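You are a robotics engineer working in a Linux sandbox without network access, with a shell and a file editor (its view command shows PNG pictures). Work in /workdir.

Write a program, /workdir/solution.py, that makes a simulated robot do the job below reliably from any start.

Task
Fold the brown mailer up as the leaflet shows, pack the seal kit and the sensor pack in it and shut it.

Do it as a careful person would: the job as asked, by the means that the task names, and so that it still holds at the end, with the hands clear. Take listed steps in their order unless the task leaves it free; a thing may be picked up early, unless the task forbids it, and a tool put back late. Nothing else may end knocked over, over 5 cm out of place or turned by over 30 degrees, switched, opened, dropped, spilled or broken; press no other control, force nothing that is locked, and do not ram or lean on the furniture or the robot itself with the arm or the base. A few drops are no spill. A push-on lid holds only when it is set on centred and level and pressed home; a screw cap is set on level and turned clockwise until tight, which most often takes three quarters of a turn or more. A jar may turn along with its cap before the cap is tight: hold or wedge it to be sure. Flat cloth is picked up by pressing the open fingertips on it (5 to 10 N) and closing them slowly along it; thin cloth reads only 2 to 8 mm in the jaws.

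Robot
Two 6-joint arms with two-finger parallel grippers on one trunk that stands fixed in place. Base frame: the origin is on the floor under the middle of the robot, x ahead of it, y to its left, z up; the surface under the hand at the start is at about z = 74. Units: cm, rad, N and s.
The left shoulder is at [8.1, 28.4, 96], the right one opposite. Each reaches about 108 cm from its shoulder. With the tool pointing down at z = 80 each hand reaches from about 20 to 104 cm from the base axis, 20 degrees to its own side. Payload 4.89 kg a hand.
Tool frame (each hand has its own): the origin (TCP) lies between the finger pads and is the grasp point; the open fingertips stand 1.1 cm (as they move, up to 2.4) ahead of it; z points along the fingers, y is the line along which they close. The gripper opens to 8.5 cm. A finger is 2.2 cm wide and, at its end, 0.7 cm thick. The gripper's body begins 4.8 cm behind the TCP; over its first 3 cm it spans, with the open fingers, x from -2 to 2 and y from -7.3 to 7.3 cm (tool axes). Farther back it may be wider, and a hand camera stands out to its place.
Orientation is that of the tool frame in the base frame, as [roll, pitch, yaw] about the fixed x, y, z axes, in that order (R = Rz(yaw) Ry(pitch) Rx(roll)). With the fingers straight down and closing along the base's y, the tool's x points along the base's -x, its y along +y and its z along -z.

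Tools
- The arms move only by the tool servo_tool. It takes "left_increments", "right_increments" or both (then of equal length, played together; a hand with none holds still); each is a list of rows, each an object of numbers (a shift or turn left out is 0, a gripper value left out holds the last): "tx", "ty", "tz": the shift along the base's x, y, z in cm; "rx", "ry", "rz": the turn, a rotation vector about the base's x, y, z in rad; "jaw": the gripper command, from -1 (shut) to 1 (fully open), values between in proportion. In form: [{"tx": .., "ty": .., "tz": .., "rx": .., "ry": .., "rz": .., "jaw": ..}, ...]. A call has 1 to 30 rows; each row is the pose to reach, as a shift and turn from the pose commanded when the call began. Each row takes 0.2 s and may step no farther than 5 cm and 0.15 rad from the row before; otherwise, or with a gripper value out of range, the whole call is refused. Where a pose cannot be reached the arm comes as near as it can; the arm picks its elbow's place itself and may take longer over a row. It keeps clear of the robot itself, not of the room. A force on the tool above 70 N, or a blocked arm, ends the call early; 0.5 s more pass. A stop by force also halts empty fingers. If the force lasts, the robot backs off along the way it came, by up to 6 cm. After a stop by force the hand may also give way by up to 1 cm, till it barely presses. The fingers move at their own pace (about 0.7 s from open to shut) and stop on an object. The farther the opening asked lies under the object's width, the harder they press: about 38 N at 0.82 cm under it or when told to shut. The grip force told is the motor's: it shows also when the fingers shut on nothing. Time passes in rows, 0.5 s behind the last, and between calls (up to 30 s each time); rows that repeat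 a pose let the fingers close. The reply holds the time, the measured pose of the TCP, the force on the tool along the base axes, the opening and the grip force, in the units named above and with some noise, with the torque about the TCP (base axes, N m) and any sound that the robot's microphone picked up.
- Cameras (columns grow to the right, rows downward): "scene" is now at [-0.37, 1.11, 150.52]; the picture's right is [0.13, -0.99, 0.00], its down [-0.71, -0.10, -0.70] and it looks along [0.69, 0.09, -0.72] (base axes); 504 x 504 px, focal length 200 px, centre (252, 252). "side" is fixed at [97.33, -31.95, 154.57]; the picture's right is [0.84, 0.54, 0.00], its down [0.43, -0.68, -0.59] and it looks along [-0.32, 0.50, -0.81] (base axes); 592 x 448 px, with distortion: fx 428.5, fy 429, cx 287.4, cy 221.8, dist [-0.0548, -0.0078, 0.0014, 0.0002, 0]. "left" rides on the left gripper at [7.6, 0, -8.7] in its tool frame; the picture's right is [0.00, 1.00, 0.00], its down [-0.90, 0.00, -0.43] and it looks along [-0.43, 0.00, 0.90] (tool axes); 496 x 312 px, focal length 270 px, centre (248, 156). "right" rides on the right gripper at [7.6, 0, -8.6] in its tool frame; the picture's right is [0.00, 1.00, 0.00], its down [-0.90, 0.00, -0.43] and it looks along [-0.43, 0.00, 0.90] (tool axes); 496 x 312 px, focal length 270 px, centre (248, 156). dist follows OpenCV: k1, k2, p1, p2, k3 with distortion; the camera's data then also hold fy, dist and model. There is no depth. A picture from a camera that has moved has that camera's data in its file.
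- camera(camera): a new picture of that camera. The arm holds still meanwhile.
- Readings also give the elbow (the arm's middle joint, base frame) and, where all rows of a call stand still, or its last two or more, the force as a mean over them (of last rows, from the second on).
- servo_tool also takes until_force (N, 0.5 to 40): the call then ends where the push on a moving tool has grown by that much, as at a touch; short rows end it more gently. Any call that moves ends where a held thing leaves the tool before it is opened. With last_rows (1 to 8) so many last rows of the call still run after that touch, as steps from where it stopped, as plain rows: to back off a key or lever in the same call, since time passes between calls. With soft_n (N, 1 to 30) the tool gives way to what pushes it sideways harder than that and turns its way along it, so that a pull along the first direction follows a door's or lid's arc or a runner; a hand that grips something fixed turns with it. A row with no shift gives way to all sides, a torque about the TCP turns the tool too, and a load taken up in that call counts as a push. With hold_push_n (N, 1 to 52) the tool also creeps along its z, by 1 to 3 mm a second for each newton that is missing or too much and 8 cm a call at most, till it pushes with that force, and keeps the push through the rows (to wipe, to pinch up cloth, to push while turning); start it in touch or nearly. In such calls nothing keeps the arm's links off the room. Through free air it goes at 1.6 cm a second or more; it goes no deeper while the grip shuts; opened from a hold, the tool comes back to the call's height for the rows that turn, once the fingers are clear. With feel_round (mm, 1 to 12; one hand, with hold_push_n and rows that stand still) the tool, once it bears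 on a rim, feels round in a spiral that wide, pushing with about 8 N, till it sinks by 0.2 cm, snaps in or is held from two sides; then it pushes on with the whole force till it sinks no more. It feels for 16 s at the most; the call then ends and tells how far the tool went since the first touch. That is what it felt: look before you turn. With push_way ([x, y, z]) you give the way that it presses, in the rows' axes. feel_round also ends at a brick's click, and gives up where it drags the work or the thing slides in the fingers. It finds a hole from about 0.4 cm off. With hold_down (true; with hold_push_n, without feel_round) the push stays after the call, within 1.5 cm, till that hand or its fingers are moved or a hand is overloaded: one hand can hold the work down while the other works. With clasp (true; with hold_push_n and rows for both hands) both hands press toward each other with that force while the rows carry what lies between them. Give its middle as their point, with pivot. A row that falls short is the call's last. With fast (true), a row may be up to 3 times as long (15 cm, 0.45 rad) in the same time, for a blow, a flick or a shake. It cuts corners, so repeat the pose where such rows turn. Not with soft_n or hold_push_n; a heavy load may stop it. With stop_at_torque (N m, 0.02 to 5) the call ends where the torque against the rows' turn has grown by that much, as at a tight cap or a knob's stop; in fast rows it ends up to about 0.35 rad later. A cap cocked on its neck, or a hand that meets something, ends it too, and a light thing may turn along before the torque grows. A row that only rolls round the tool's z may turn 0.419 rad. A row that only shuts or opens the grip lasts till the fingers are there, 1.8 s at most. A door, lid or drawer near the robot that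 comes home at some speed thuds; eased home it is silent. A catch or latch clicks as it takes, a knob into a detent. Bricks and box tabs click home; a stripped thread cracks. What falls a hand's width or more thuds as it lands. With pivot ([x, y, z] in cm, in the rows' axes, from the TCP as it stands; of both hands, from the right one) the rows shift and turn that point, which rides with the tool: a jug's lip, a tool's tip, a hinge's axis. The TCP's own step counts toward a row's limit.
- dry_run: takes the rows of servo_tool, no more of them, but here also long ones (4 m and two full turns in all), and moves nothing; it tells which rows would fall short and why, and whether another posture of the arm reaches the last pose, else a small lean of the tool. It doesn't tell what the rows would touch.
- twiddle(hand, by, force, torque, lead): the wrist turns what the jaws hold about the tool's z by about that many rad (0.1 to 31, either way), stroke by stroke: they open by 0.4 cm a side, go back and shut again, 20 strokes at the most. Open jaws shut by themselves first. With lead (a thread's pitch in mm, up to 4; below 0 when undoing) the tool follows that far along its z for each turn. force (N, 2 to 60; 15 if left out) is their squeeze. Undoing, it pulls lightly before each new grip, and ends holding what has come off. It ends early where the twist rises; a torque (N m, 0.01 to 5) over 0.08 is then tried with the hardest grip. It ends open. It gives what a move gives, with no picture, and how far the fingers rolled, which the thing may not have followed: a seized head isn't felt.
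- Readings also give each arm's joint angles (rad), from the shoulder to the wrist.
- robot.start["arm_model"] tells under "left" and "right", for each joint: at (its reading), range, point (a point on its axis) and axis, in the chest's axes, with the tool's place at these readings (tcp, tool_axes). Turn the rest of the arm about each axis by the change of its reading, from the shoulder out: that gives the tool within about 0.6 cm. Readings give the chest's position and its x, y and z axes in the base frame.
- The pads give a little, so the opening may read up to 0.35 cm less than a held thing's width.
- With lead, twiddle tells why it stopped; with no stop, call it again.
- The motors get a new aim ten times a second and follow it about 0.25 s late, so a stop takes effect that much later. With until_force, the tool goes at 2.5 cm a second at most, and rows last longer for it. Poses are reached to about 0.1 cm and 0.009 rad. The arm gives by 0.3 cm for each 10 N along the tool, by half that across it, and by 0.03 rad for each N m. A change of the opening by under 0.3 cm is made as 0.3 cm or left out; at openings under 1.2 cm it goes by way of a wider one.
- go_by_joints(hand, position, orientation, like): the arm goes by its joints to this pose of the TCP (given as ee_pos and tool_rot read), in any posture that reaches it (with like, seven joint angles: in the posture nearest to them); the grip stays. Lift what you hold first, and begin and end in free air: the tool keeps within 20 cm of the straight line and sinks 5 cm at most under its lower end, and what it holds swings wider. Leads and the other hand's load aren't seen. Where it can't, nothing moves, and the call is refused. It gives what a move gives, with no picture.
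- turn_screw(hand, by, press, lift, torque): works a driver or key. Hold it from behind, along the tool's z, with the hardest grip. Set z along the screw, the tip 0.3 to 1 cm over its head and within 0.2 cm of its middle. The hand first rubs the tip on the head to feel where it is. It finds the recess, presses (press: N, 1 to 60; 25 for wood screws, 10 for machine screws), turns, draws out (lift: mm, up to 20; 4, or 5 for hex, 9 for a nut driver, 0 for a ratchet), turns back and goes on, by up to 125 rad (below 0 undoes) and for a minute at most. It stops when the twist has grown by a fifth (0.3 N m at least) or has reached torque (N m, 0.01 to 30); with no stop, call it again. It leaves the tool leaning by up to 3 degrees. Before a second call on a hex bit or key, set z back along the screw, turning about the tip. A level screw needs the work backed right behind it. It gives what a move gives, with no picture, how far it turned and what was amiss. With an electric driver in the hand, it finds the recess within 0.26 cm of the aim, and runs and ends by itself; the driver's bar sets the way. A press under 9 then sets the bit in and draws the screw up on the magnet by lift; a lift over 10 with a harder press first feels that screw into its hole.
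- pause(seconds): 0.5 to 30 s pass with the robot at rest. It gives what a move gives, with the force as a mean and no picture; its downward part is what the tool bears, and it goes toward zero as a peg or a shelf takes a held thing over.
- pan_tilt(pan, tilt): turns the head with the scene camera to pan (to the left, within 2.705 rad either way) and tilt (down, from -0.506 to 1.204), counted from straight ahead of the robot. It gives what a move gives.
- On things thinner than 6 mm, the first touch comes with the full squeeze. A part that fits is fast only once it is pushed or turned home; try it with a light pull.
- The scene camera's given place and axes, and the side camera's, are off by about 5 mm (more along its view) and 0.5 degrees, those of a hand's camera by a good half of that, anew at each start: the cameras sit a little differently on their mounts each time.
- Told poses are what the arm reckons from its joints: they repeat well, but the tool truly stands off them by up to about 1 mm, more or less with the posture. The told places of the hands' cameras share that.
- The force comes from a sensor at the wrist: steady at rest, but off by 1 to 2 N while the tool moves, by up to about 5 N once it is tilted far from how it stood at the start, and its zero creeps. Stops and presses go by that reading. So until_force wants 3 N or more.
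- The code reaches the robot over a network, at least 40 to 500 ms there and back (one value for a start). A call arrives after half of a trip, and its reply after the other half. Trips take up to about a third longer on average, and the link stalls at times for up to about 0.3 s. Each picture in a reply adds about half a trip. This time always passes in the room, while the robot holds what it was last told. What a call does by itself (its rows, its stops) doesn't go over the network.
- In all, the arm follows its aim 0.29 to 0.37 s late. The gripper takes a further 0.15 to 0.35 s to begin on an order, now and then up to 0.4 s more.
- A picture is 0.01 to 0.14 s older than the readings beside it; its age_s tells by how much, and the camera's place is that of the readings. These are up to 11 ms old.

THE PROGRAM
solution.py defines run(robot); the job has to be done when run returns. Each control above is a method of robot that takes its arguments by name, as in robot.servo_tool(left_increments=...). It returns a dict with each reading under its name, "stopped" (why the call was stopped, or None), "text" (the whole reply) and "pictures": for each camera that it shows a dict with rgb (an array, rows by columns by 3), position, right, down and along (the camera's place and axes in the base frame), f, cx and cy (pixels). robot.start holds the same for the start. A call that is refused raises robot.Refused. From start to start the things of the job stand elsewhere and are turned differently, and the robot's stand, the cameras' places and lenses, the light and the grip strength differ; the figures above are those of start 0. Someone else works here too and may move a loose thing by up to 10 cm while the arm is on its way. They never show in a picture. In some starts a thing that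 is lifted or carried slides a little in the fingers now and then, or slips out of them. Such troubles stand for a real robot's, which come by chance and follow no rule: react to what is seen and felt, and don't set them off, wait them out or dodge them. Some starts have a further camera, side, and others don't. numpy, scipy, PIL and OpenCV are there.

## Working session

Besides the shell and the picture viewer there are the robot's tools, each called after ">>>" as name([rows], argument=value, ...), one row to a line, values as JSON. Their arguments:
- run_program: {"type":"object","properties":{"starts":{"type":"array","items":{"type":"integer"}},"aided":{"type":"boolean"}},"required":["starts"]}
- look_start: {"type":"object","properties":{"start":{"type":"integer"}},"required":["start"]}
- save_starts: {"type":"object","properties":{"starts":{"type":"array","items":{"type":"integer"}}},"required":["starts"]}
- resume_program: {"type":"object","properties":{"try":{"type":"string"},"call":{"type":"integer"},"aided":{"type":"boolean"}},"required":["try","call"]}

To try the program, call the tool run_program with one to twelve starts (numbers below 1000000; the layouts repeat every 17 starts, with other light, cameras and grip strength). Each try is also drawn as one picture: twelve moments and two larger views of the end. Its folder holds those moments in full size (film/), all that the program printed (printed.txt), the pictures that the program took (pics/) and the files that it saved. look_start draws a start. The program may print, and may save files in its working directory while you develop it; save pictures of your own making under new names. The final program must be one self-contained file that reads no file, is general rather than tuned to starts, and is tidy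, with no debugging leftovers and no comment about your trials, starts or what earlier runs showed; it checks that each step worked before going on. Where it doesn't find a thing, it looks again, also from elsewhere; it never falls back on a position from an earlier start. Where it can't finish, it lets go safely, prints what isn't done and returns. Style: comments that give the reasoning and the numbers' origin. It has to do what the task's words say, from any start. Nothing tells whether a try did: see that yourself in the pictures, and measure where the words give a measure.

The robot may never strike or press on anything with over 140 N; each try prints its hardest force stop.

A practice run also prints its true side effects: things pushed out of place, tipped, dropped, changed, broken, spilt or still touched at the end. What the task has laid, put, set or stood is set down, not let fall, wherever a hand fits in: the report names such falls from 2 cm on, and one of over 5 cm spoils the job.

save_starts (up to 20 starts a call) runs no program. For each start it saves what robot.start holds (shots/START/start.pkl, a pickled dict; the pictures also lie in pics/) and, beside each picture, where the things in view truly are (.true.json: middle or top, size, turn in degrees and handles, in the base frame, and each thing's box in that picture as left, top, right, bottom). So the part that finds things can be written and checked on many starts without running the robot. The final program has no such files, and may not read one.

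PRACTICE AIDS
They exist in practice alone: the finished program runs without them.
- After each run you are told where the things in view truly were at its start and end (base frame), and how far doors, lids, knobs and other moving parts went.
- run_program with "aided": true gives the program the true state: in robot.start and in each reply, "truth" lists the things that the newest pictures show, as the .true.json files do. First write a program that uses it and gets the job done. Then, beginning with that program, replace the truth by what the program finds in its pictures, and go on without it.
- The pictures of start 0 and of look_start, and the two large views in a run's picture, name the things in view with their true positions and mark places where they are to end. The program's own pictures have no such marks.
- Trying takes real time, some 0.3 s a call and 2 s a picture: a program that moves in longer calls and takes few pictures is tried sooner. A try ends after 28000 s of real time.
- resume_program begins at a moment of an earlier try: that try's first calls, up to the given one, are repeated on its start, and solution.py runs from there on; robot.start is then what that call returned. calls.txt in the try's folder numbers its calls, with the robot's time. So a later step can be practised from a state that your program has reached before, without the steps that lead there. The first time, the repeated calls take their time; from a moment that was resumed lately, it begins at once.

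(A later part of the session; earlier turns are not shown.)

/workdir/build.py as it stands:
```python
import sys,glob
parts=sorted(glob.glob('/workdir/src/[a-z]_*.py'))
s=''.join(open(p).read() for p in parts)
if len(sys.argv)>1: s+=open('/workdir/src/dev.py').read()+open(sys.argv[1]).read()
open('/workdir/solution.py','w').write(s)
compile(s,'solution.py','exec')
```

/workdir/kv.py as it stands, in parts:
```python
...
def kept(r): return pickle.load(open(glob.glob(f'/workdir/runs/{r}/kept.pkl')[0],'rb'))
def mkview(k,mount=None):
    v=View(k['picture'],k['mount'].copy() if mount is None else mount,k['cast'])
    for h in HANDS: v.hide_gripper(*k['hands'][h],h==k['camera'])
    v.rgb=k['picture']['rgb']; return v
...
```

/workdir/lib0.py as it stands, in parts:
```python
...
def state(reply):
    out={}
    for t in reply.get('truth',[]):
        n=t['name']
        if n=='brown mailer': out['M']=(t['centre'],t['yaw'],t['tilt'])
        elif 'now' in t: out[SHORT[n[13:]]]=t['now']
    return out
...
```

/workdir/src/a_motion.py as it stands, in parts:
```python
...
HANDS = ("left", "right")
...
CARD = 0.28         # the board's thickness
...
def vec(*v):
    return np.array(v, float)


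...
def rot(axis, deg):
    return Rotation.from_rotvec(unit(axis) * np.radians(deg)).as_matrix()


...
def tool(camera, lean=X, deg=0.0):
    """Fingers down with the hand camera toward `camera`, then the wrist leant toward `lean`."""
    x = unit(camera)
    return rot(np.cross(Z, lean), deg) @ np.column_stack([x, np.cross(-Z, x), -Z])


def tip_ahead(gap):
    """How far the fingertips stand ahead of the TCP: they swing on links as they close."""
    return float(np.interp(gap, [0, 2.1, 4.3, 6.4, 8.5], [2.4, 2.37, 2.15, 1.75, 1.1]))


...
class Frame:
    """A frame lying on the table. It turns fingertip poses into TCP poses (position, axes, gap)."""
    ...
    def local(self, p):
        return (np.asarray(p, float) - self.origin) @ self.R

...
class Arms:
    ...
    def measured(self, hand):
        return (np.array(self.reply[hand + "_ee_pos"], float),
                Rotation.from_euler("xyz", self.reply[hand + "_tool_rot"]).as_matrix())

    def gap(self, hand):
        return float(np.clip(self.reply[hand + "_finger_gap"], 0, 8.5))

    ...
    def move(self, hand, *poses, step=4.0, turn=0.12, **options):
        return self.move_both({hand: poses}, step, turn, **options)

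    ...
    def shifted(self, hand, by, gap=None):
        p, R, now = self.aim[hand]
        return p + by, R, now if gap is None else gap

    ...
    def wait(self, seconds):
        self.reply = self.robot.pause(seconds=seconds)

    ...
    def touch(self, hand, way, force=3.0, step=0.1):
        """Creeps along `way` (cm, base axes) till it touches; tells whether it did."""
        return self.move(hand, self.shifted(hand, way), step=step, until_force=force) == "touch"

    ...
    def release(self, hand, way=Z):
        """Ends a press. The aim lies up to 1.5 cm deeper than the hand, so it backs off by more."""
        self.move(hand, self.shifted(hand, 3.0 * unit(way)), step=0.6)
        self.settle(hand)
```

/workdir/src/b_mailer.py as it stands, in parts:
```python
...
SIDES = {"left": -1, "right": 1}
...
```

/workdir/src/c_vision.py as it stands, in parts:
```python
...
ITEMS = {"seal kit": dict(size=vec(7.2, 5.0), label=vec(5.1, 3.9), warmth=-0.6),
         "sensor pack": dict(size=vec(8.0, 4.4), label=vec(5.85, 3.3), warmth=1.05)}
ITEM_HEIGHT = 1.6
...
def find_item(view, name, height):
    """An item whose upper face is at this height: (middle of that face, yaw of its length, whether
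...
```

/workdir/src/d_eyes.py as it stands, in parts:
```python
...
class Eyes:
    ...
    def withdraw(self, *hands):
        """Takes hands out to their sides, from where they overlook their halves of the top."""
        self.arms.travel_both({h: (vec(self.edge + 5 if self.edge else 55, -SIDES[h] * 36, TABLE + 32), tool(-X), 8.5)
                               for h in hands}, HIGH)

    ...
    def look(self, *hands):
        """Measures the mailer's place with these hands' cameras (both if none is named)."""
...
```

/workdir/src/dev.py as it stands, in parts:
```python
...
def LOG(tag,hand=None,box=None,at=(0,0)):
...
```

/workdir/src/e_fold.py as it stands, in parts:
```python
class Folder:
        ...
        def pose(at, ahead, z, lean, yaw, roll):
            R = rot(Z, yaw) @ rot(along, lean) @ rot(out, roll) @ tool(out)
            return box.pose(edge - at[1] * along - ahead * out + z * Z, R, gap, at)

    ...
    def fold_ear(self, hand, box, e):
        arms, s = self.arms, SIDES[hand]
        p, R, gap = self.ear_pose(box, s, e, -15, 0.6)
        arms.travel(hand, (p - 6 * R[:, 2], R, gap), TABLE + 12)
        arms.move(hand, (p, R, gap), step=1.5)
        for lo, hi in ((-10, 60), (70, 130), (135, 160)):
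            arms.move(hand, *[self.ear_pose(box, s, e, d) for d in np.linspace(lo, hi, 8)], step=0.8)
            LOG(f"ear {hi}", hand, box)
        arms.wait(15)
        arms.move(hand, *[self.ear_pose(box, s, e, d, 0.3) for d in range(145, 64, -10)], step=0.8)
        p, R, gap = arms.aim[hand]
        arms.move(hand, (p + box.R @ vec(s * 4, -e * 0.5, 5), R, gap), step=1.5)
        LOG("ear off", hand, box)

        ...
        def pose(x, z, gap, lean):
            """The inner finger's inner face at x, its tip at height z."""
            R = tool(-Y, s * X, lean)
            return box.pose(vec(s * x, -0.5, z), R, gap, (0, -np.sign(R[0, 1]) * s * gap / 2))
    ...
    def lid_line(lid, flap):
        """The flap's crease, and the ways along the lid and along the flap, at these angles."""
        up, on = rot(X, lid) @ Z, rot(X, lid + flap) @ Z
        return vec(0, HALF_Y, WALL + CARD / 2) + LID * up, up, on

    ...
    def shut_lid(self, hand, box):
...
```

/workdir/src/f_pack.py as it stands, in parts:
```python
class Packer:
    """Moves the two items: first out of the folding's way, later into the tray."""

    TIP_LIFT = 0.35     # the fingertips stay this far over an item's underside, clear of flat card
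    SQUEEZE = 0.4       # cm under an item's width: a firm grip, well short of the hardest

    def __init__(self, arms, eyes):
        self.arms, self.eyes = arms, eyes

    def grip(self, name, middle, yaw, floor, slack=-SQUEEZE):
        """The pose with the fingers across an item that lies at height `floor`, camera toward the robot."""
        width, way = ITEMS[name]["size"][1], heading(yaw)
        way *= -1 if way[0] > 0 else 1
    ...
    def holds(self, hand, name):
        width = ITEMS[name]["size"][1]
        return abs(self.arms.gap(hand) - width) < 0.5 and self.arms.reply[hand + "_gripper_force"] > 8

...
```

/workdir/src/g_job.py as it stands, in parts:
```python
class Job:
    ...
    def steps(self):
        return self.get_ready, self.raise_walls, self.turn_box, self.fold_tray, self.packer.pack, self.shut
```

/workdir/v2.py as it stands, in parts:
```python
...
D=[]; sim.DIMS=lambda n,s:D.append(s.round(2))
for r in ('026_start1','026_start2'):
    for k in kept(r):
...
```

View /workdir/my/a.png

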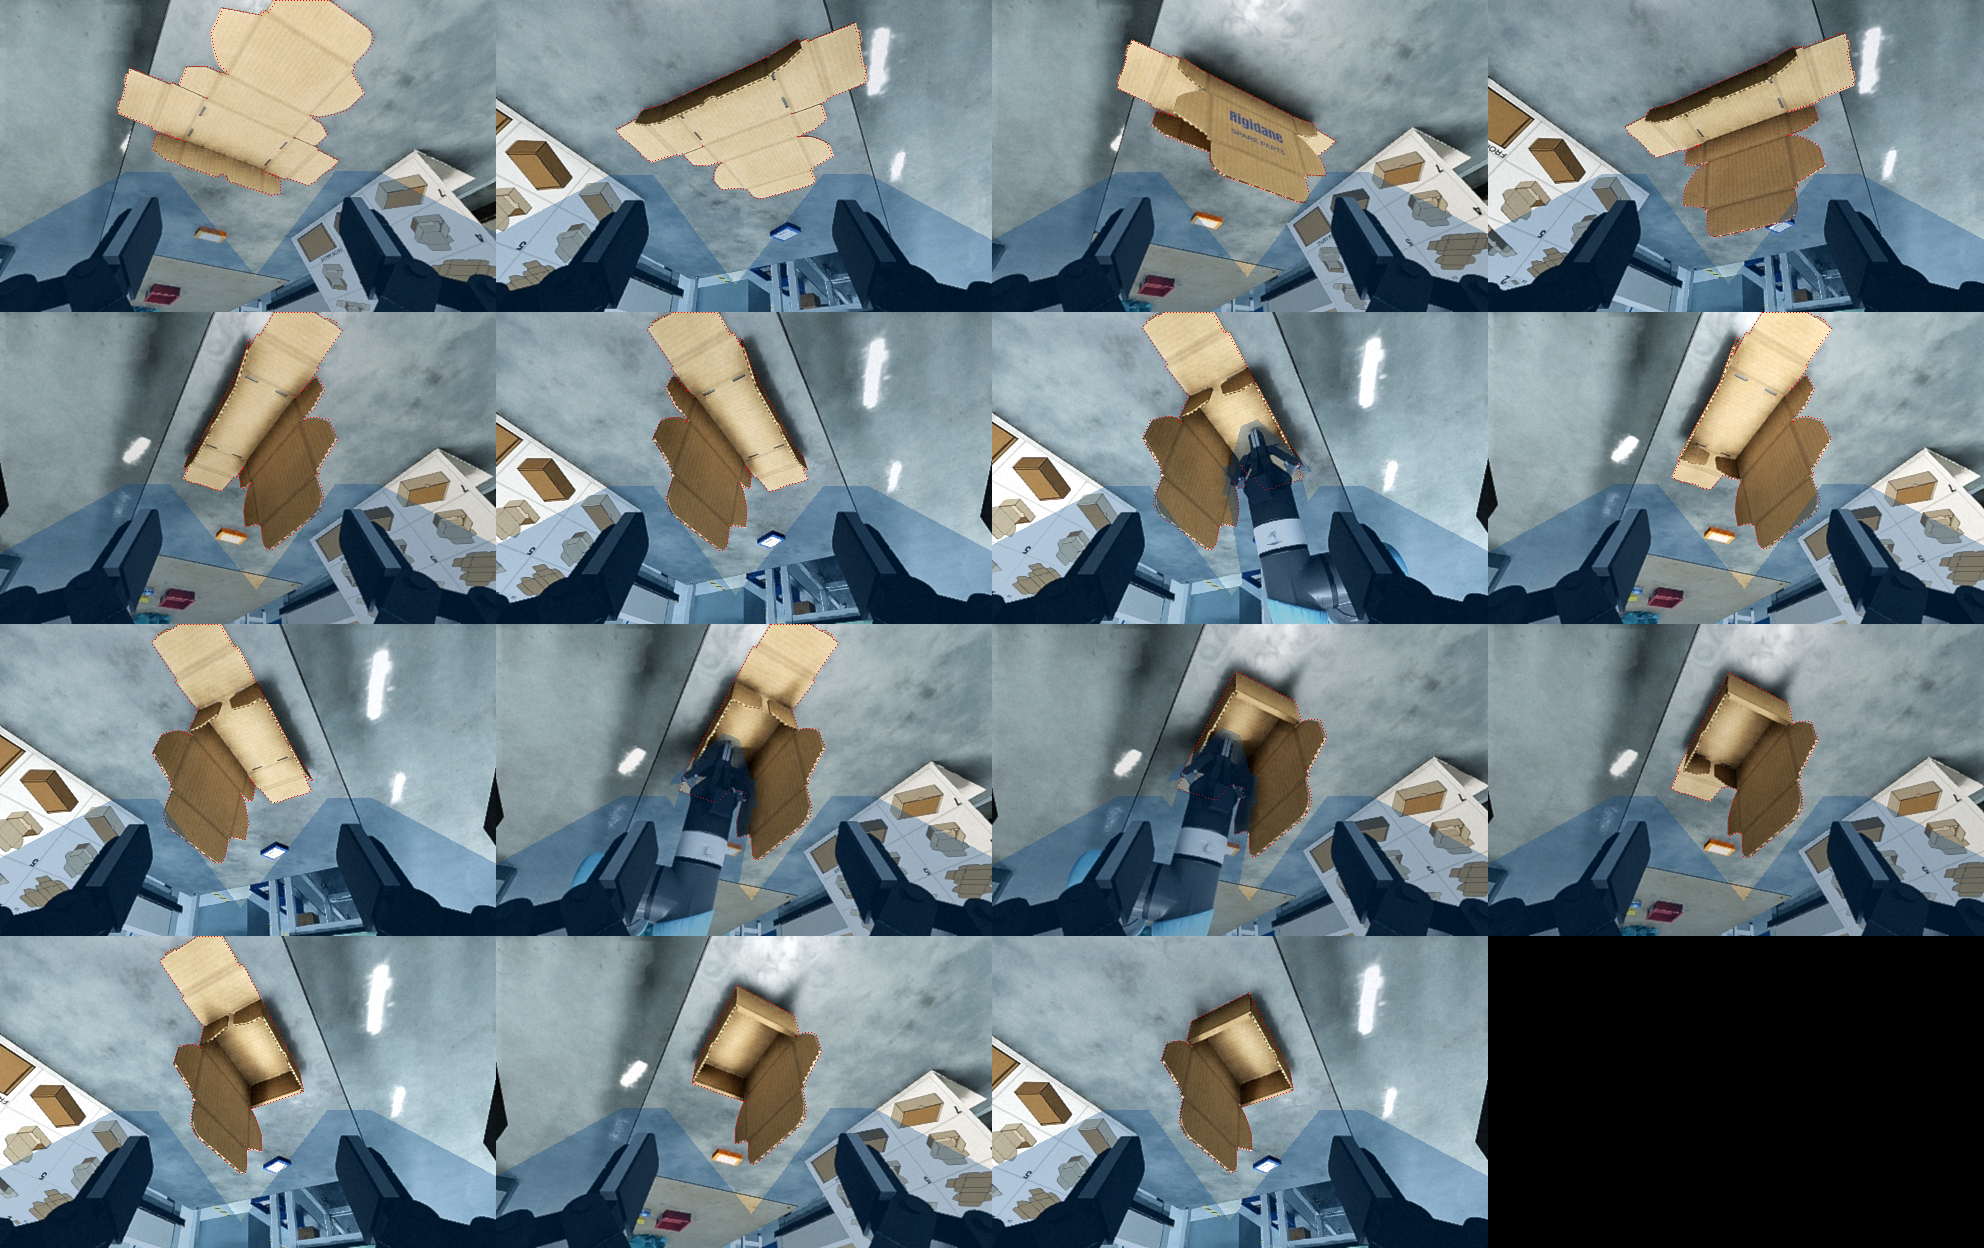

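```bash
cd /workdir && python3 - <<'EOF'
from kv import *
sim.DIMS=lambda *a:0
for k in kept('026_start1'):
    if 322<k['n']<342: print(k['n'],k['camera'],find_item(mkview(k),'sensor pack',75.6))
p='src/f_pack.py'; s=open(p).read()
s=s.replace('_gripper_force"] > 8','_gripper_force"] > 4').replace("SQUEEZE = 0.4 ","SQUEEZE = 0.5 ").replace("- width) < 0.5 and","- width) < 0.45 and")
open(p,'w').write(s)
EOF
grep -a "ear off\|square\|side off\| back " runs/026_start1/printed.txt runs/026_start2/printed.txt | sed 's/runs.026_start//; s/.printed.txt//; s/ [lr]\[.*\] -\?[0-9]* / /' | cut -c1-110
cat >> src/dev.py <<'EOF'
def RESTORE(job,run,call,edge):
    """state of the eyes as it was at the last picture up to that call"""
    K=[k for k in pickle.load(open(f'/workdir/runs/{run}/kept.pkl','rb')) if k['n']<=call]; e=job.eyes
    for k in K: e.casts[k['camera']]=k['cast']; e.mounts[k['camera']][:]=k['mount']
    return e.casts,{c:m.round(3).tolist() for c,m in e.mounts.items()},K[-1]['folds'],K[-1]['box'],edge
def SET(job,casts,mounts,folds,box,edge):
    e=job.eyes; e.casts=casts; e.folds=folds; e.box=Frame(*box); e.edge=edge
    for c,m in mounts.items(): e.mounts[c][:]=m
    for h in HANDS: job.arms.aim[h]=(*job.arms.measured(h),8.5 if job.arms.gap(h)>8.3 else job.arms.gap(h))
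EOF
cat > state.py <<'EOF'
import sys,pickle,re
run,call=sys.argv[1],int(sys.argv[2])
K=[k for k in pickle.load(open(f'/workdir/runs/{run}/kept.pkl','rb')) if k['n']<=call]
edge=float(re.findall(r'edge ([\d.]+)',open(f'/workdir/runs/{run}/printed.txt').read())[-1]) if len(sys.argv)<4 else float(sys.argv[3])
print(f"SET(job,{ {k['camera']:round(float(k['cast']),3) for k in K} },{ {k['camera']:k['mount'].round(3).tolist() for k in K} },{ {a:round(float(b),1) for a,b in K[-1]['folds'].items()} },{tuple(round(float(v),2) for v in K[-1]['box'])},{edge})")
EOF
cat > t.py <<EOF
def trial(job):
    $(python3 state.py 026_start2 283)
    job.eyes.look()
    for step in job.steps()[4:]:
        step(); LOG('== '+step.__name__)
EOF
python3 build.py t.py
```

```text
323 left None
324 right None
326 left None
327 right (array([ 72.36, -41.09,  75.6 ]), 179.84960174560547, True)
329 left None
330 right None
332 left None
333 right (array([ 72.39, -41.09,  75.6 ]), 179.13178253173828, True)
335 left None
336 right None
341 right (array([ 72.42, -41.  ,  75.6 ]), 179.52385711669922, True)
1:112 back F86 lfe-8 rfe-8
1:141 back F86 B85 lfe-8 lbe-7 rfe-8? rbe-7
1:169 ear off F79 B82 lfe-8 lbe-7 rfe91 rbe-7?
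1:177 ear off F79 B79 lfe-8 lbe-7 rfe91 rbe89
1:196 ear off F80 B79 lfe90 lbe-7? rfe91 rbe89
1:204 ear off F80 B78 lfe90 lbe89 rfe91 rbe89
1:212 back in F86 B90 Lid4 lG17 lfe90 lbe89 rfe91 rbe89
1:214 square F86 B86 Lid2 lG6 lfe90 lbe89 rfe91 rbe89
1:230 side off F86 B86 lG6? lfe90 lbe89? lO50 rfe91 rbe89
1:275 side off F88 B88 lG6 lfe89 lbe89 lO90 lW84 lI95 rfe91 rbe90? rO50?
2:92 back F85 lfe-7 rfe-7
2:121 back F85 B85 lfe-7 lbe-6 rfe-7? rbe-6
2:149 ear off F79 B81 lfe-7 lbe-6 rfe90 rbe-6?
2:157 ear off F79 B77 lfe-7 lbe-6 rfe90 rbe90
2:176 ear off F80 B77 lfe91 lbe-6? rfe90 rbe90
2:184 ear off F80 B78 lfe91 lbe89 rfe90 rbe90
2:192 back in F86 B89 Lid5 lG20 lfe91 lbe89 rfe90 rbe90
2:194 square F86 B85 Lid2 lG8 lfe91 lbe89 rfe90 rbe90
2:210 side off F85 B85 lG7? lfe91 lbe89? lO50 rfe90 rbe90
2:257 side off F88 B88 lG7 lfe89 lbe89 lO90 lW86 lI94 rfe90 rbe90? rO50?
```

>>> resume_program(try="026_start2", call=283, aided=true)

```text
start 2: the program ran to its end; ended at 1064 s after 107 calls; force stops 0; side effects: none; picture: runs/027_start2/film.png
truly, at the start (base frame, cm): brown mailer middle [78.4, -1.3, 74.1], turned -69.0 degrees; seal kit middle [81.7, 33.3, 74.8], turned 139.0 degrees; brown mailer inside top [78.8, -1.1, 74.3], turned -69.0 degrees; sensor pack middle [77.5, -25.6, 74.8], turned 5.0 degrees; brown mailer left inner wall middle [72.1, 15.3, 74.1], turned to 0.0 degrees (shut 90.0, open 0.0); brown mailer left wall top middle [73.2, 12.5, 74.1], turned to 0.0 degrees (shut 90.0, open 0.0); brown mailer left outer wall middle [74.3, 9.6, 74.1], turned to -0.0 degrees (shut 90.0, open 0.0); brown mailer left front ear middle [67.3, 6.0, 74.1], turned to -0.0 degrees (shut 90.0, open 0.0); brown mailer right front ear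 middle [75.0, -14.1, 74.1], turned to -0.0 degrees (shut 90.0, open 0.0); brown mailer left back ear middle [81.9, 11.6, 74.1], turned to 0.0 degrees (shut 90.0, open 0.0); brown mailer front wall middle [71.0, -4.1, 74.1], turned to 0.0 degrees (shut 90.0, open 0.0); brown mailer left lid wing middle [89.8, 13.5, 74.1], turned to 0.0 degrees (shut 90.0, open 0.0); brown mailer right wall top middle [83.7, -15.0, 74.1], turned to 0.0 degrees (shut 90.0, open 0.0); brown mailer right inner wall middle [84.8, -17.8, 74.1], turned to 0.0 degrees (shut 90.0, open 0.0); brown mailer right outer wall middle [82.6, -12.1, 74.1], turned to -0.0 degrees (shut 90.0, open 0.0)
truly, at the end (base frame, cm): brown mailer middle [74.8, -2.9, 74.1], turned -90.0 degrees; seal kit middle [75.2, 1.2, 75.1], turned -179.0 degrees; brown mailer inside top [75.2, -2.9, 74.3], turned -90.0 degrees; sensor pack middle [75.2, -5.1, 75.1], turned 0.0 degrees; brown mailer right lid wing middle [74.5, -10.4, 81.1], turned to 96.0 degrees (shut 90.0, open 0.0); brown mailer right wall top middle [74.7, -11.4, 79.7], turned to 83.9 degrees (shut 90.0, open 0.0); brown mailer right outer wall middle [74.7, -11.7, 76.9], turned to 89.5 degrees (shut 90.0, open 0.0); brown mailer right front ear middle [71.8, -11.4, 76.7], turned to 89.5 degrees (shut 90.0, open 0.0); brown mailer right inner wall middle [74.7, -11.0, 77.0], turned to 95.3 degrees (shut 90.0, open 0.0); brown mailer right back ear middle [77.6, -11.4, 76.7], turned to 89.5 degrees (shut 90.0, open 0.0); brown mailer tuck flap middle [69.4, -2.8, 85.0], turned to 50.9 degrees (shut 90.0, open 0.0); brown mailer left lid wing middle [74.6, 4.7, 81.1], turned to 94.2 degrees (shut 90.0, open 0.0); brown mailer left wall top middle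 [74.8, 5.6, 79.7], turned to 86.1 degrees (shut 90.0, open 0.0); brown mailer lid middle [75.8, -2.9, 82.7], turned to 52.8 degrees (shut 90.0, open 0.0); brown mailer left outer wall middle [74.8, 6.0, 76.9], turned to 89.5 degrees (shut 90.0, open 0.0); brown mailer left front ear middle [71.9, 5.7, 76.7], turned to 89.5 degrees (shut 90.0, open 0.0)
truly, parts that move: brown mailer left inner wall turns from 90 (shut) to 0 (open) degrees: 0 at the start, 0 to 110.4 on the way, 93.1 at the end; brown mailer left wall top turns from 90 (shut) to 0 (open) degrees: 0 at the start, -0.6 to 98.4 on the way, 86.1 at the end; brown mailer left outer wall turns from 90 (shut) to 0 (open) degrees: -0 at the start, -0.4 to 90.5 on the way, 89.5 at the end; brown mailer left front ear turns from 90 (shut) to 0 (open) degrees: -0 at the start, -18.3 to 152.3 on the way, 89.5 at the end; brown mailer right front ear turns from 90 (shut) to 0 (open) degrees: -0 at the start, -18.3 to 151 on the way, 89.5 at the end; brown mailer left back ear turns from 90 (shut) to 0 (open) degrees: 0 at the start, -16.8 to 149.7 on the way, 89.5 at the end; brown mailer front wall turns from 90 (shut) to 0 (open) degrees: 0 at the start, 0 to 142.7 on the way, 90.6 at the end; brown mailer left lid wing turns from 90 (shut) to 0 (open) degrees: 0 at the start, 0 to 162.7 on the way, 94.2 at the end
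 rfe89? rbe89? rO90? rW84 rI95?
84 flap off r[ 1.05  1.78 21.24] F[ 2.4 -0.1 -1.2] M[0.3 0.1] 0 F90 B89 T44 lG94 rG96 lfe89 lbe89 lO90 lW86 lI93 rfe89? rbe89? rO90? rW84 rI95?
86 SEEN t1000 [74.9 -2.8] -90.7 err [-0.13  0.07] -0.5 q1.00 lW90/86 lI90/93 rW90/84 rI90/95
88 tuck 8 70 r[ 0.05  2.69 16.23] F[0.9 0.2 1.2] M[ 0.1 -0.1] 1 F90 B91 Lid11 T64 lG94 rG96 lfe89 lbe90 lO90 lW86 lI93 rfe89? rbe89? rO90? rW84 rI95?
89 tuck 22 95 r[ 0.07  0.42 13.6 ] F[ 1.8 -1.9  4.5] M[ 0.1 -0.1] 1 F90 B91 Lid25 T90 lG94 rG96 lfe89 lbe90 lO90 lW86 lI93 rfe89? rbe89? rO90? rW84 rI95?
90 tuck 34 111 r[ 0.08 -0.59 11.44] F[ 2.4 -3.7  5.3] M[ 0.1 -0.1] 1 F90 B91 Lid37 T109 lG94 rG96 lfe89 lbe90 lO90 lW86 lI93 rfe89? rbe89? rO90? rW84 rI95?
91 tuck 50 113 r[ 0.02 -1.82  9.5 ] F[ 1.7 -2.5  2.4] M[ 0.1 -0.1] 1 F90 B91 Lid49 T112 lG94 rG96 lfe89 lbe90 lO90 lW86 lI93 rfe89? rbe89? rO90? rW84 rI95?
92 tuck 60 113 r[ 0.   -2.42  8.26] F[ 2.9 -2.3  1.6] M[ 0.1 -0.1] 1 F90 B91 Lid58 T111 lG94 rG96 lfe89 lbe90 lO90 lW86 lI93 rfe89? rbe89? rO90? rW84 rI95?
93 tuck 67 111 r[ 0.03 -2.79  7.34] F[ 2.1 -0.6  1.3] M[ 0.1 -0.1] 1 F90 B91? Lid65 T109 lG94 rG96 lfe89 lbe90 lO90 lW86 lI93 rfe89 rbe89? rO90? rW84 rI95?
94 opened r[ 0.03 -4.42  6.28] F[2.9 1.1 1.7] M[ 0.1 -0.1] 1 F89 B91? Lid65 T64 lG94 rG96 lfe90 lbe90 lO90 lW86 lI93 rfe89 rbe89? rO90? rW84 rI95?
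95 lid 75 r[ 0.03 -4.72  5.45] F[ 2.8 -0.7  2.5] M[ 0.1 -0.1] 1 F89 B91? Lid73 T64 lG94 rG96 lfe90 lbe90 lO90 lW86 lI93 rfe89 rbe89? rO90? rW84 rI95?
96 lid 83 r[ 0.04 -4.91  4.55] F[ 2.9 -0.1  1.7] M[ 0.1 -0.1] 1 F89 B91? Lid81 T64 lG94 rG96 lfe90 lbe90 lO90 lW86 lI93 rfe89 rbe89? rO90? rW84 rI95?
97 lid 88 r[ 0.02 -4.96  4.15] F[ 3.3 -0.1  4.6] M[ 0.1 -0.1] 1 F90 B91? Lid84 T57 lG94 rG96 lfe90 lbe90 lO90 lW86 lI93 rfe90 rbe89? rO90? rW84? rI95
98 lid 91 r[ 0.03 -5.    3.98] F[ 3.4 -0.5  7.8] M[ 0.1 -0.1] 1 F90 B91? Lid85 T52 lG94 rG96 lfe90 lbe90 lO90 lW86 lI93 rfe90 rbe89? rO90? rW84? rI95
99 held r[ 0.02 -5.01  3.93] F[ 3.  -0.1  7. ] M[ 0.1 -0.1] 1 F91 B91? Lid86 T50 lG94 rG96 lfe90 lbe90 lO90 lW86 lI93 rfe90 rbe89? rO90? rW84? rI95
100 lid off r[ 0.05 -5.02  8.51] F[ 2.7  0.  -0.9] M[ 0.1 -0.1] 1 F91 B91? Lid53 T51 lG94 rG96 lfe90 lbe90 lO90 lW86 lI93 rfe90 rbe89? rO90? rW84 rI95?
101 ht; 106 SEEN t1058 [74.8 -2.9] -90.3 err [-0.04  0.02] 0.0 q0.80 F77/91 lO93/90 lW90/86 lI90/93 rW90/84 rI90/95 T90/51 Lid88/53
107 == shut M[74.8, -2.9, 74.1] -90.0 F91? B91? Lid53 T51 lG94 rG96 lfe90 lbe90? lO90 lW86 lI93? rfe90 rbe90 rO90 rW84 rI95
```

```bash
cd /workdir && python3 - <<'EOF'
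p='src/e_fold.py'; s=open(p).read()
a=s.index("        p, R, gap = arms.aim[hand]\n        back = np.sign")
s=s[:a]+'''        # The flap's end is now behind the front wall. The wrist straightens, which lifts the finger
        # off the flap, while the other finger goes on closing the lid.
        p, R, gap = arms.aim[hand]
        upright = tool(SIDES[hand] * X)
        at = 0, np.sign(upright[1, 1]) * gap / 2
        behind = np.linalg.norm(box.local(p + R @ vec(*at, tip_ahead(gap))) - self.lid_line(67, 0)[0])
        lean = np.degrees(np.arccos(-R[2, 2]))
        for lid, share in ((69, 0.9), (72, 0.7), (75, 0.45), (79, 0.2), (83, 0.0), (86, 0.0)):
            crease, up, _ = self.lid_line(lid, 0)
            arms.move(hand, box.pose(crease - behind * up + CARD / 2 * np.cross(up, X), rot(X, share * lean) @ upright, gap, at), step=0.3)
            LOG(f"lid {lid} {behind:.1f} {lean:.0f}", hand, box)
        arms.touch(hand, -1.3 * Z, 12)
        LOG("home", hand, box)
        arms.wait(20)
        LOG("held", hand, box)
        arms.move(hand, arms.shifted(hand, 5 * Z), step=0.5)
        LOG("lid off", hand, box)
'''
open(p,'w').write(s)
EOF
grep -a "SEEN\|seal\|sensor\|gripped\|set down\|in hand\|wing off\|wing 165\|flap 100\|STOP\|SHORT" runs/027_start2/printed.txt | cut -c1-120
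cat > t.py <<EOF
def trial(job):
    $(python3 state.py 027_start2 86 65.9)
    arms,eyes=job.arms,job.eyes
    arms.aim['left']=(*arms.measured('left'),4.0)
    eyes.box=Frame(74.9,-2.8,-90.7)
    job.folder.shut_lid("right", eyes.box)
    eyes.folds.update(lid=89, flap=90)
    arms.release("left")
    eyes.look()
    eyes.withdraw(*HANDS); LOG('end')
EOF
python3 build.py t.py; tail -5 runs/027_start2/calls.txt | cut -c1-100
```

```text
3 SEEN t783 [74.4 -2.7] -89.9 err [-0.03  0.07] 0.5 q0.96 lW90/86 lI90/94 rW90/84 rI90/95
8 seal kit [92.1 40.9] 0 True err [ 0.07 -0.09] 0 z74.8
11 gripped 4.92 12.0 M[74.3, -2.7, 74.1] -90.0 lG7 lfe89? lbe89 lO90 lW86 lI94 rfe89 rbe89 rO90 rW84 rI95
14 in hand [ 0.04 -0.1   1.15] True True M[74.3, -2.7, 74.1] -90.0 F89 B89 lG7 lfe89 lbe89 lO90 lW86 lI94 rfe89? rbe89? 
14 seal kit [74.8 -1. ] 0 True err [ 0.08 -0.1 ] 0 z82.0
16 set down 0.01 M[74.3, -2.7, 74.1] -90.0 F89 B89 lG7? lfe89 lbe89 lO90 lW86 lI94 rfe89? rbe89 rO90 rW84 rI95
24 seal kit [-4.   0.4] 1 True err [-0.06 -0.11] 0 z75.1
24 sensor pack not seen
29 sensor pack [ 92. -41.] 0 True err [-0.   -0.07] 0 z74.8
32 gripped 4.33 13.2 M[74.3, -2.7, 74.1] -90.0 F89? B89 lG7 lfe89 lbe89? lO90 lW86 lI94? rfe89 rbe89 rO90 rW84 rI95
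35 in hand [ 0.02 -0.02  1.15] True True M[74.3, -2.7, 74.1] -90.0 F89 B89 lG7? lfe89? lbe89? lO90? lW86 lI94 rfe89 rbe8
35 sensor pack [74.7 -5. ] 0 True err [ 0.   -0.05] 0 z82.0
37 set down 0.02 M[74.3, -2.7, 74.1] -90.0 F89 B89 lG7? lfe89? lbe89 lO90 lW86 lI94 rfe89 rbe89 rO90 rW84 rI95
42 seal kit [-4.   0.4] 2 True err [-0.01 -0.03] 1 z75.1
42 sensor pack [2.3 0.4] 180 True err [ 0.05 -0.06] -0 z75.1
45 SEEN t868 [74.4 -2.6] -89.8 err [-0.05  0.1 ] 0.2 q0.97 lW90/86 lI90/94 rW90/84 rI90/95
53 wing 165 l[-4.93  3.25  9.2 ] F[-0.9 -0.1 -1. ] M[-0.  -0.1] 2 F89? B89? Lid-3 lG163 rG-2 lfe89? lbe89 lO90 lW86 lI94
56 wing off l[-14.09   2.69  11.16] F[2.9 0.9 1.1] M[0.1 0.1] 1 F89 B89? Lid-2 lG94 lfe89? lbe89 lO90 lW86 lI94? rfe89 r
57 ht; 62 SEEN t922 [74.5 -2.7] -88.7 err [0.08 0.14] 0.3 q1.00 lW90/86 lI90/94 rW90/84 rI90/95
70 wing 165 r[4.99 3.25 9.09] F[ 2.8 -2.1 -0.9] M[ 0. -0.] -1 F90? B89? Lid-2 lG94 rG162 lfe90 lbe90 lO90 lW86 lI94 rfe8
73 wing off r[14.03  2.64 11.09] F[ 0.4 -0.9 -1.6] M[0.  0.1] -1 F90 B89? Lid-2? lG94 rG96 lfe90 lbe90 lO90 lW86 lI94 rf
75 SEEN t972 [74.7 -2.6] -90.5 err [-0.08  0.1 ] -0.5 q1.00 lW90/86 lI90/94 rW90/84 rI90/95
80 flap 100 r[ 1.15  6.69 15.79] F[ 6.8 -1.6  3. ] M[0.3 0. ] 0 F90 B87 Lid-8 T92 lG94 rG96 lfe89 lbe89 lO90 lW86 lI94 r
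86 SEEN t1000 [74.9 -2.8] -90.7 err [-0.13  0.07] -0.5 q1.00 lW90/86 lI90/93 rW90/84 rI90/95
101 ht; 106 SEEN t1058 [74.8 -2.9] -90.3 err [-0.04  0.02] 0.0 q0.80 F77/91 lO93/90 lW90/86 lI90/93 rW90/84 rI90/95 T90/
386 1054.0 s servo_tool
387 1058.0 s servo_tool
388 1058.3 s camera
389 1058.7 s camera
390 1063.5 s servo_tool
```

>>> resume_program(try="027_start2", call=369, aided=true)

```text
start 2: the program ran to its end; ended at 1067 s after 24 calls; force stops 0; side effects: none; picture: runs/028_start2/film.png
truly, at the start (base frame, cm): brown mailer middle [78.4, -1.3, 74.1], turned -69.0 degrees; seal kit middle [81.7, 33.3, 74.8], turned 139.0 degrees; brown mailer inside top [78.8, -1.1, 74.3], turned -69.0 degrees; sensor pack middle [77.5, -25.6, 74.8], turned 5.0 degrees; brown mailer left inner wall middle [72.1, 15.3, 74.1], turned to 0.0 degrees (shut 90.0, open 0.0); brown mailer left wall top middle [73.2, 12.5, 74.1], turned to 0.0 degrees (shut 90.0, open 0.0); brown mailer left outer wall middle [74.3, 9.6, 74.1], turned to -0.0 degrees (shut 90.0, open 0.0); brown mailer left front ear middle [67.3, 6.0, 74.1], turned to -0.0 degrees (shut 90.0, open 0.0); brown mailer right front ear middle [75.0, -14.1, 74.1], turned to -0.0 degrees (shut 90.0, open 0.0); brown mailer left back ear middle [81.9, 11.6, 74.1], turned to 0.0 degrees (shut 90.0, open 0.0); brown mailer front wall middle [71.0, -4.1, 74.1], turned to 0.0 degrees (shut 90.0, open 0.0); brown mailer left lid wing middle [89.8, 13.5, 74.1], turned to 0.0 degrees (shut 90.0, open 0.0); brown mailer right wall top middle [83.7, -15.0, 74.1], turned to 0.0 degrees (shut 90.0, open 0.0); brown mailer right inner wall middle [84.8, -17.8, 74.1], turned to 0.0 degrees (shut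 90.0, open 0.0); brown mailer right outer wall middle [82.6, -12.1, 74.1], turned to -0.0 degrees (shut 90.0, open 0.0)
truly, at the end (base frame, cm): brown mailer middle [74.8, -2.9, 74.1], turned -90.0 degrees; seal kit middle [75.2, 1.2, 75.1], turned -179.0 degrees; brown mailer inside top [75.2, -2.9, 74.3], turned -90.0 degrees; sensor pack middle [75.2, -5.1, 75.1], turned 0.0 degrees; brown mailer right wall top middle [74.7, -11.4, 79.7], turned to 83.9 degrees (shut 90.0, open 0.0); brown mailer right outer wall middle [74.7, -11.7, 76.9], turned to 89.5 degrees (shut 90.0, open 0.0); brown mailer right inner wall middle [74.7, -11.0, 77.0], turned to 95.3 degrees (shut 90.0, open 0.0); brown mailer right lid wing middle [74.8, -10.4, 77.4], turned to 96.0 degrees (shut 90.0, open 0.0); brown mailer left wall top middle [74.8, 5.6, 79.7], turned to 86.1 degrees (shut 90.0, open 0.0); brown mailer left outer wall middle [74.8, 6.0, 76.9], turned to 89.5 degrees (shut 90.0, open 0.0); brown mailer left inner wall middle [74.8, 5.3, 77.0], turned to 93.1 degrees (shut 90.0, open 0.0); brown mailer left lid wing middle [74.9, 4.7, 77.4], turned to 94.2 degrees (shut 90.0, open 0.0); brown mailer lid middle [74.8, -2.9, 79.4], turned to 91.5 degrees (shut 90.0, open 0.0); brown mailer front wall middle [69.5, -2.8, 76.9], turned to 89.4 degrees (shut 90.0, open 0.0); brown mailer tuck flap middle [69.8, -2.9, 76.8], turned to 88.0 degrees (shut 90.0, open 0.0); brown mailer back wall middle [80.0, -2.9, 76.9], turned to 91.0 degrees (shut 90.0, open 0.0)
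truly, parts that move: brown mailer left inner wall turns from 90 (shut) to 0 (open) degrees: 0 at the start, 0 to 93.8 on the way, 93.1 at the end; brown mailer left wall top turns from 90 (shut) to 0 (open) degrees: 0 at the start, 0 to 86.2 on the way, 86.1 at the end; brown mailer left outer wall turns from 90 (shut) to 0 (open) degrees: -0 at the start, -0 to 90.4 on the way, 89.5 at the end; brown mailer left front ear turns from 90 (shut) to 0 (open) degrees: -0 at the start, -0 to -0 on the way, -0 at the end; brown mailer right front ear turns from 90 (shut) to 0 (open) degrees: -0 at the start, -0 to -0 on the way, -0 at the end; brown mailer left back ear turns from 90 (shut) to 0 (open) degrees: 0 at the start, 0 to 0 on the way, 0 at the end; brown mailer front wall turns from 90 (shut) to 0 (open) degrees: 0 at the start, 0 to 89.5 on the way, 89.4 at the end; brown mailer left lid wing turns from 90 (shut) to 0 (open) degrees: 0 at the start, 0 to 162.7 on the way, 94.2 at the end
2 tuck 8 70 r[ 0.04  2.75 16.38] F[ 1.1 -0.2  1.4] M[ 0.1 -0.1] 1 F90 B91 Lid10 T63 lG94 rG96 lO90 lW86 lI93 rO90 rW84 rI95
3 tuck 22 95 r[ 0.03  0.48 13.73] F[ 2.1 -2.   5.2] M[ 0.1 -0.1] 1 F90 B91 Lid24 T90 lG94 rG96 lO90 lW86 lI93 rO90 rW84 rI95
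4 tuck 34 111 r[ 0.02 -0.52 11.56] F[ 2.7 -3.2  4.5] M[ 0.1 -0.1] 1 F90 B91 Lid36 T109 lG94 rG96 lO90 lW86 lI93 rO90 rW84 rI95
5 tuck 50 113 r[-0.06 -1.82  9.6 ] F[ 1.7 -2.6  2.3] M[ 0.1 -0.1] 1 F90 B91 Lid48 T112 lG94 rG96 lO90 lW86 lI93 rO90 rW84 rI95
6 tuck 60 113 r[-0.03 -2.39  8.4 ] F[ 3.4 -2.4  2.3] M[ 0.1 -0.1] 1 F90 B91 Lid57 T112 lG94 rG96 lO90 lW86 lI93 rO90 rW84 rI95
7 tuck 67 111 r[-0.04 -2.71  7.44] F[ 2.7 -2.2  1.2] M[ 0.1 -0.1] 1 F90 B91 Lid64 T111 lG94 rG96 lO90 lW86 lI93 rO90 rW84 rI95
8 lid 69 3.4 30 r[-0.03 -2.81  7.43] F[ 1.6 -1.5  3. ] M[ 0.1 -0.1] 1 F90 B91 Lid65 T108 lG94 rG96 lO90 lW86 lI93 rO90 rW84 rI95
9 lid 72 3.4 30 r[-0.04 -3.    7.28] F[ 2.8 -1.1  3.6] M[ 0.1 -0.1] 1 F90 B91 Lid69 T103 lG94 rG96 lO90 lW86 lI93 rO90 rW84 rI95
10 ht; 11 lid 75 3.4 30 r[-0.02 -3.15  7.15] F[1.7 1.2 2.6] M[ 0.1 -0.1] 1 F89 B91 Lid72 T102 lG94 rG96 lO90 lW86 lI93 rO90 rW84 rI95
12 lid 79 3.4 30 r[-0.03 -3.36  6.92] F[ 2.6 -0.3  2.3] M[ 0.1 -0.1] 1 F89 B91 Lid77 T100 lG94 rG96 lO90 lW86 lI93 rO90 rW84 rI95
13 lid 83 3.4 30 r[-0.03 -3.42  6.61] F[ 2.1 -0.7  2.5] M[ 0.1 -0.1] 1 F89 B91 Lid81 T97 lG94 rG96 lO90 lW86 lI93 rO90 rW84 rI95
14 lid 86 3.4 30 r[-0.02 -3.49  6.24] F[1.6 0.6 2.7] M[ 0.1 -0.1] 1 F89 B91 Lid84 T95 lG94 rG96 lO90 lW86 lI93 rO90 rW84 rI95
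15 home r[-0.03 -3.44  5.58] F[ 2.5 -1.6  3.5] M[ 0.1 -0.1] 1 F89 B91 Lid92 T88 lG94 rG96 lO90 lW86 lI93 rO90 rW84 rI95
16 held r[-0.02 -3.48  5.61] F[2.1 0.  2.1] M[ 0.1 -0.1] 1 F89 B91 Lid92 T88 lG94 rG96 lO90 lW86 lI93 rO90 rW84 rI95
17 lid off r[ 0.01 -3.52 10.47] F[ 2.  -0.6 -0.5] M[ 0.1 -0.1] 1 F89 B91 Lid92 T88 lG94 rG96 lO90 lW86 lI93 rO90 rW84 rI95
18 ht; 23 SEEN t1062 [74.8 -2.9] -90.3 err [-0.01  0.04] 0.1 q0.99 lW90/86 lI90/93 rW90/84 rI90/95 Lid88/92
24 end M[74.8, -2.9, 74.1] -90.0 F89 B91 Lid92 T88 lG94 rG96 lO90 lW86 lI93 rO90 rW84 rI95
```

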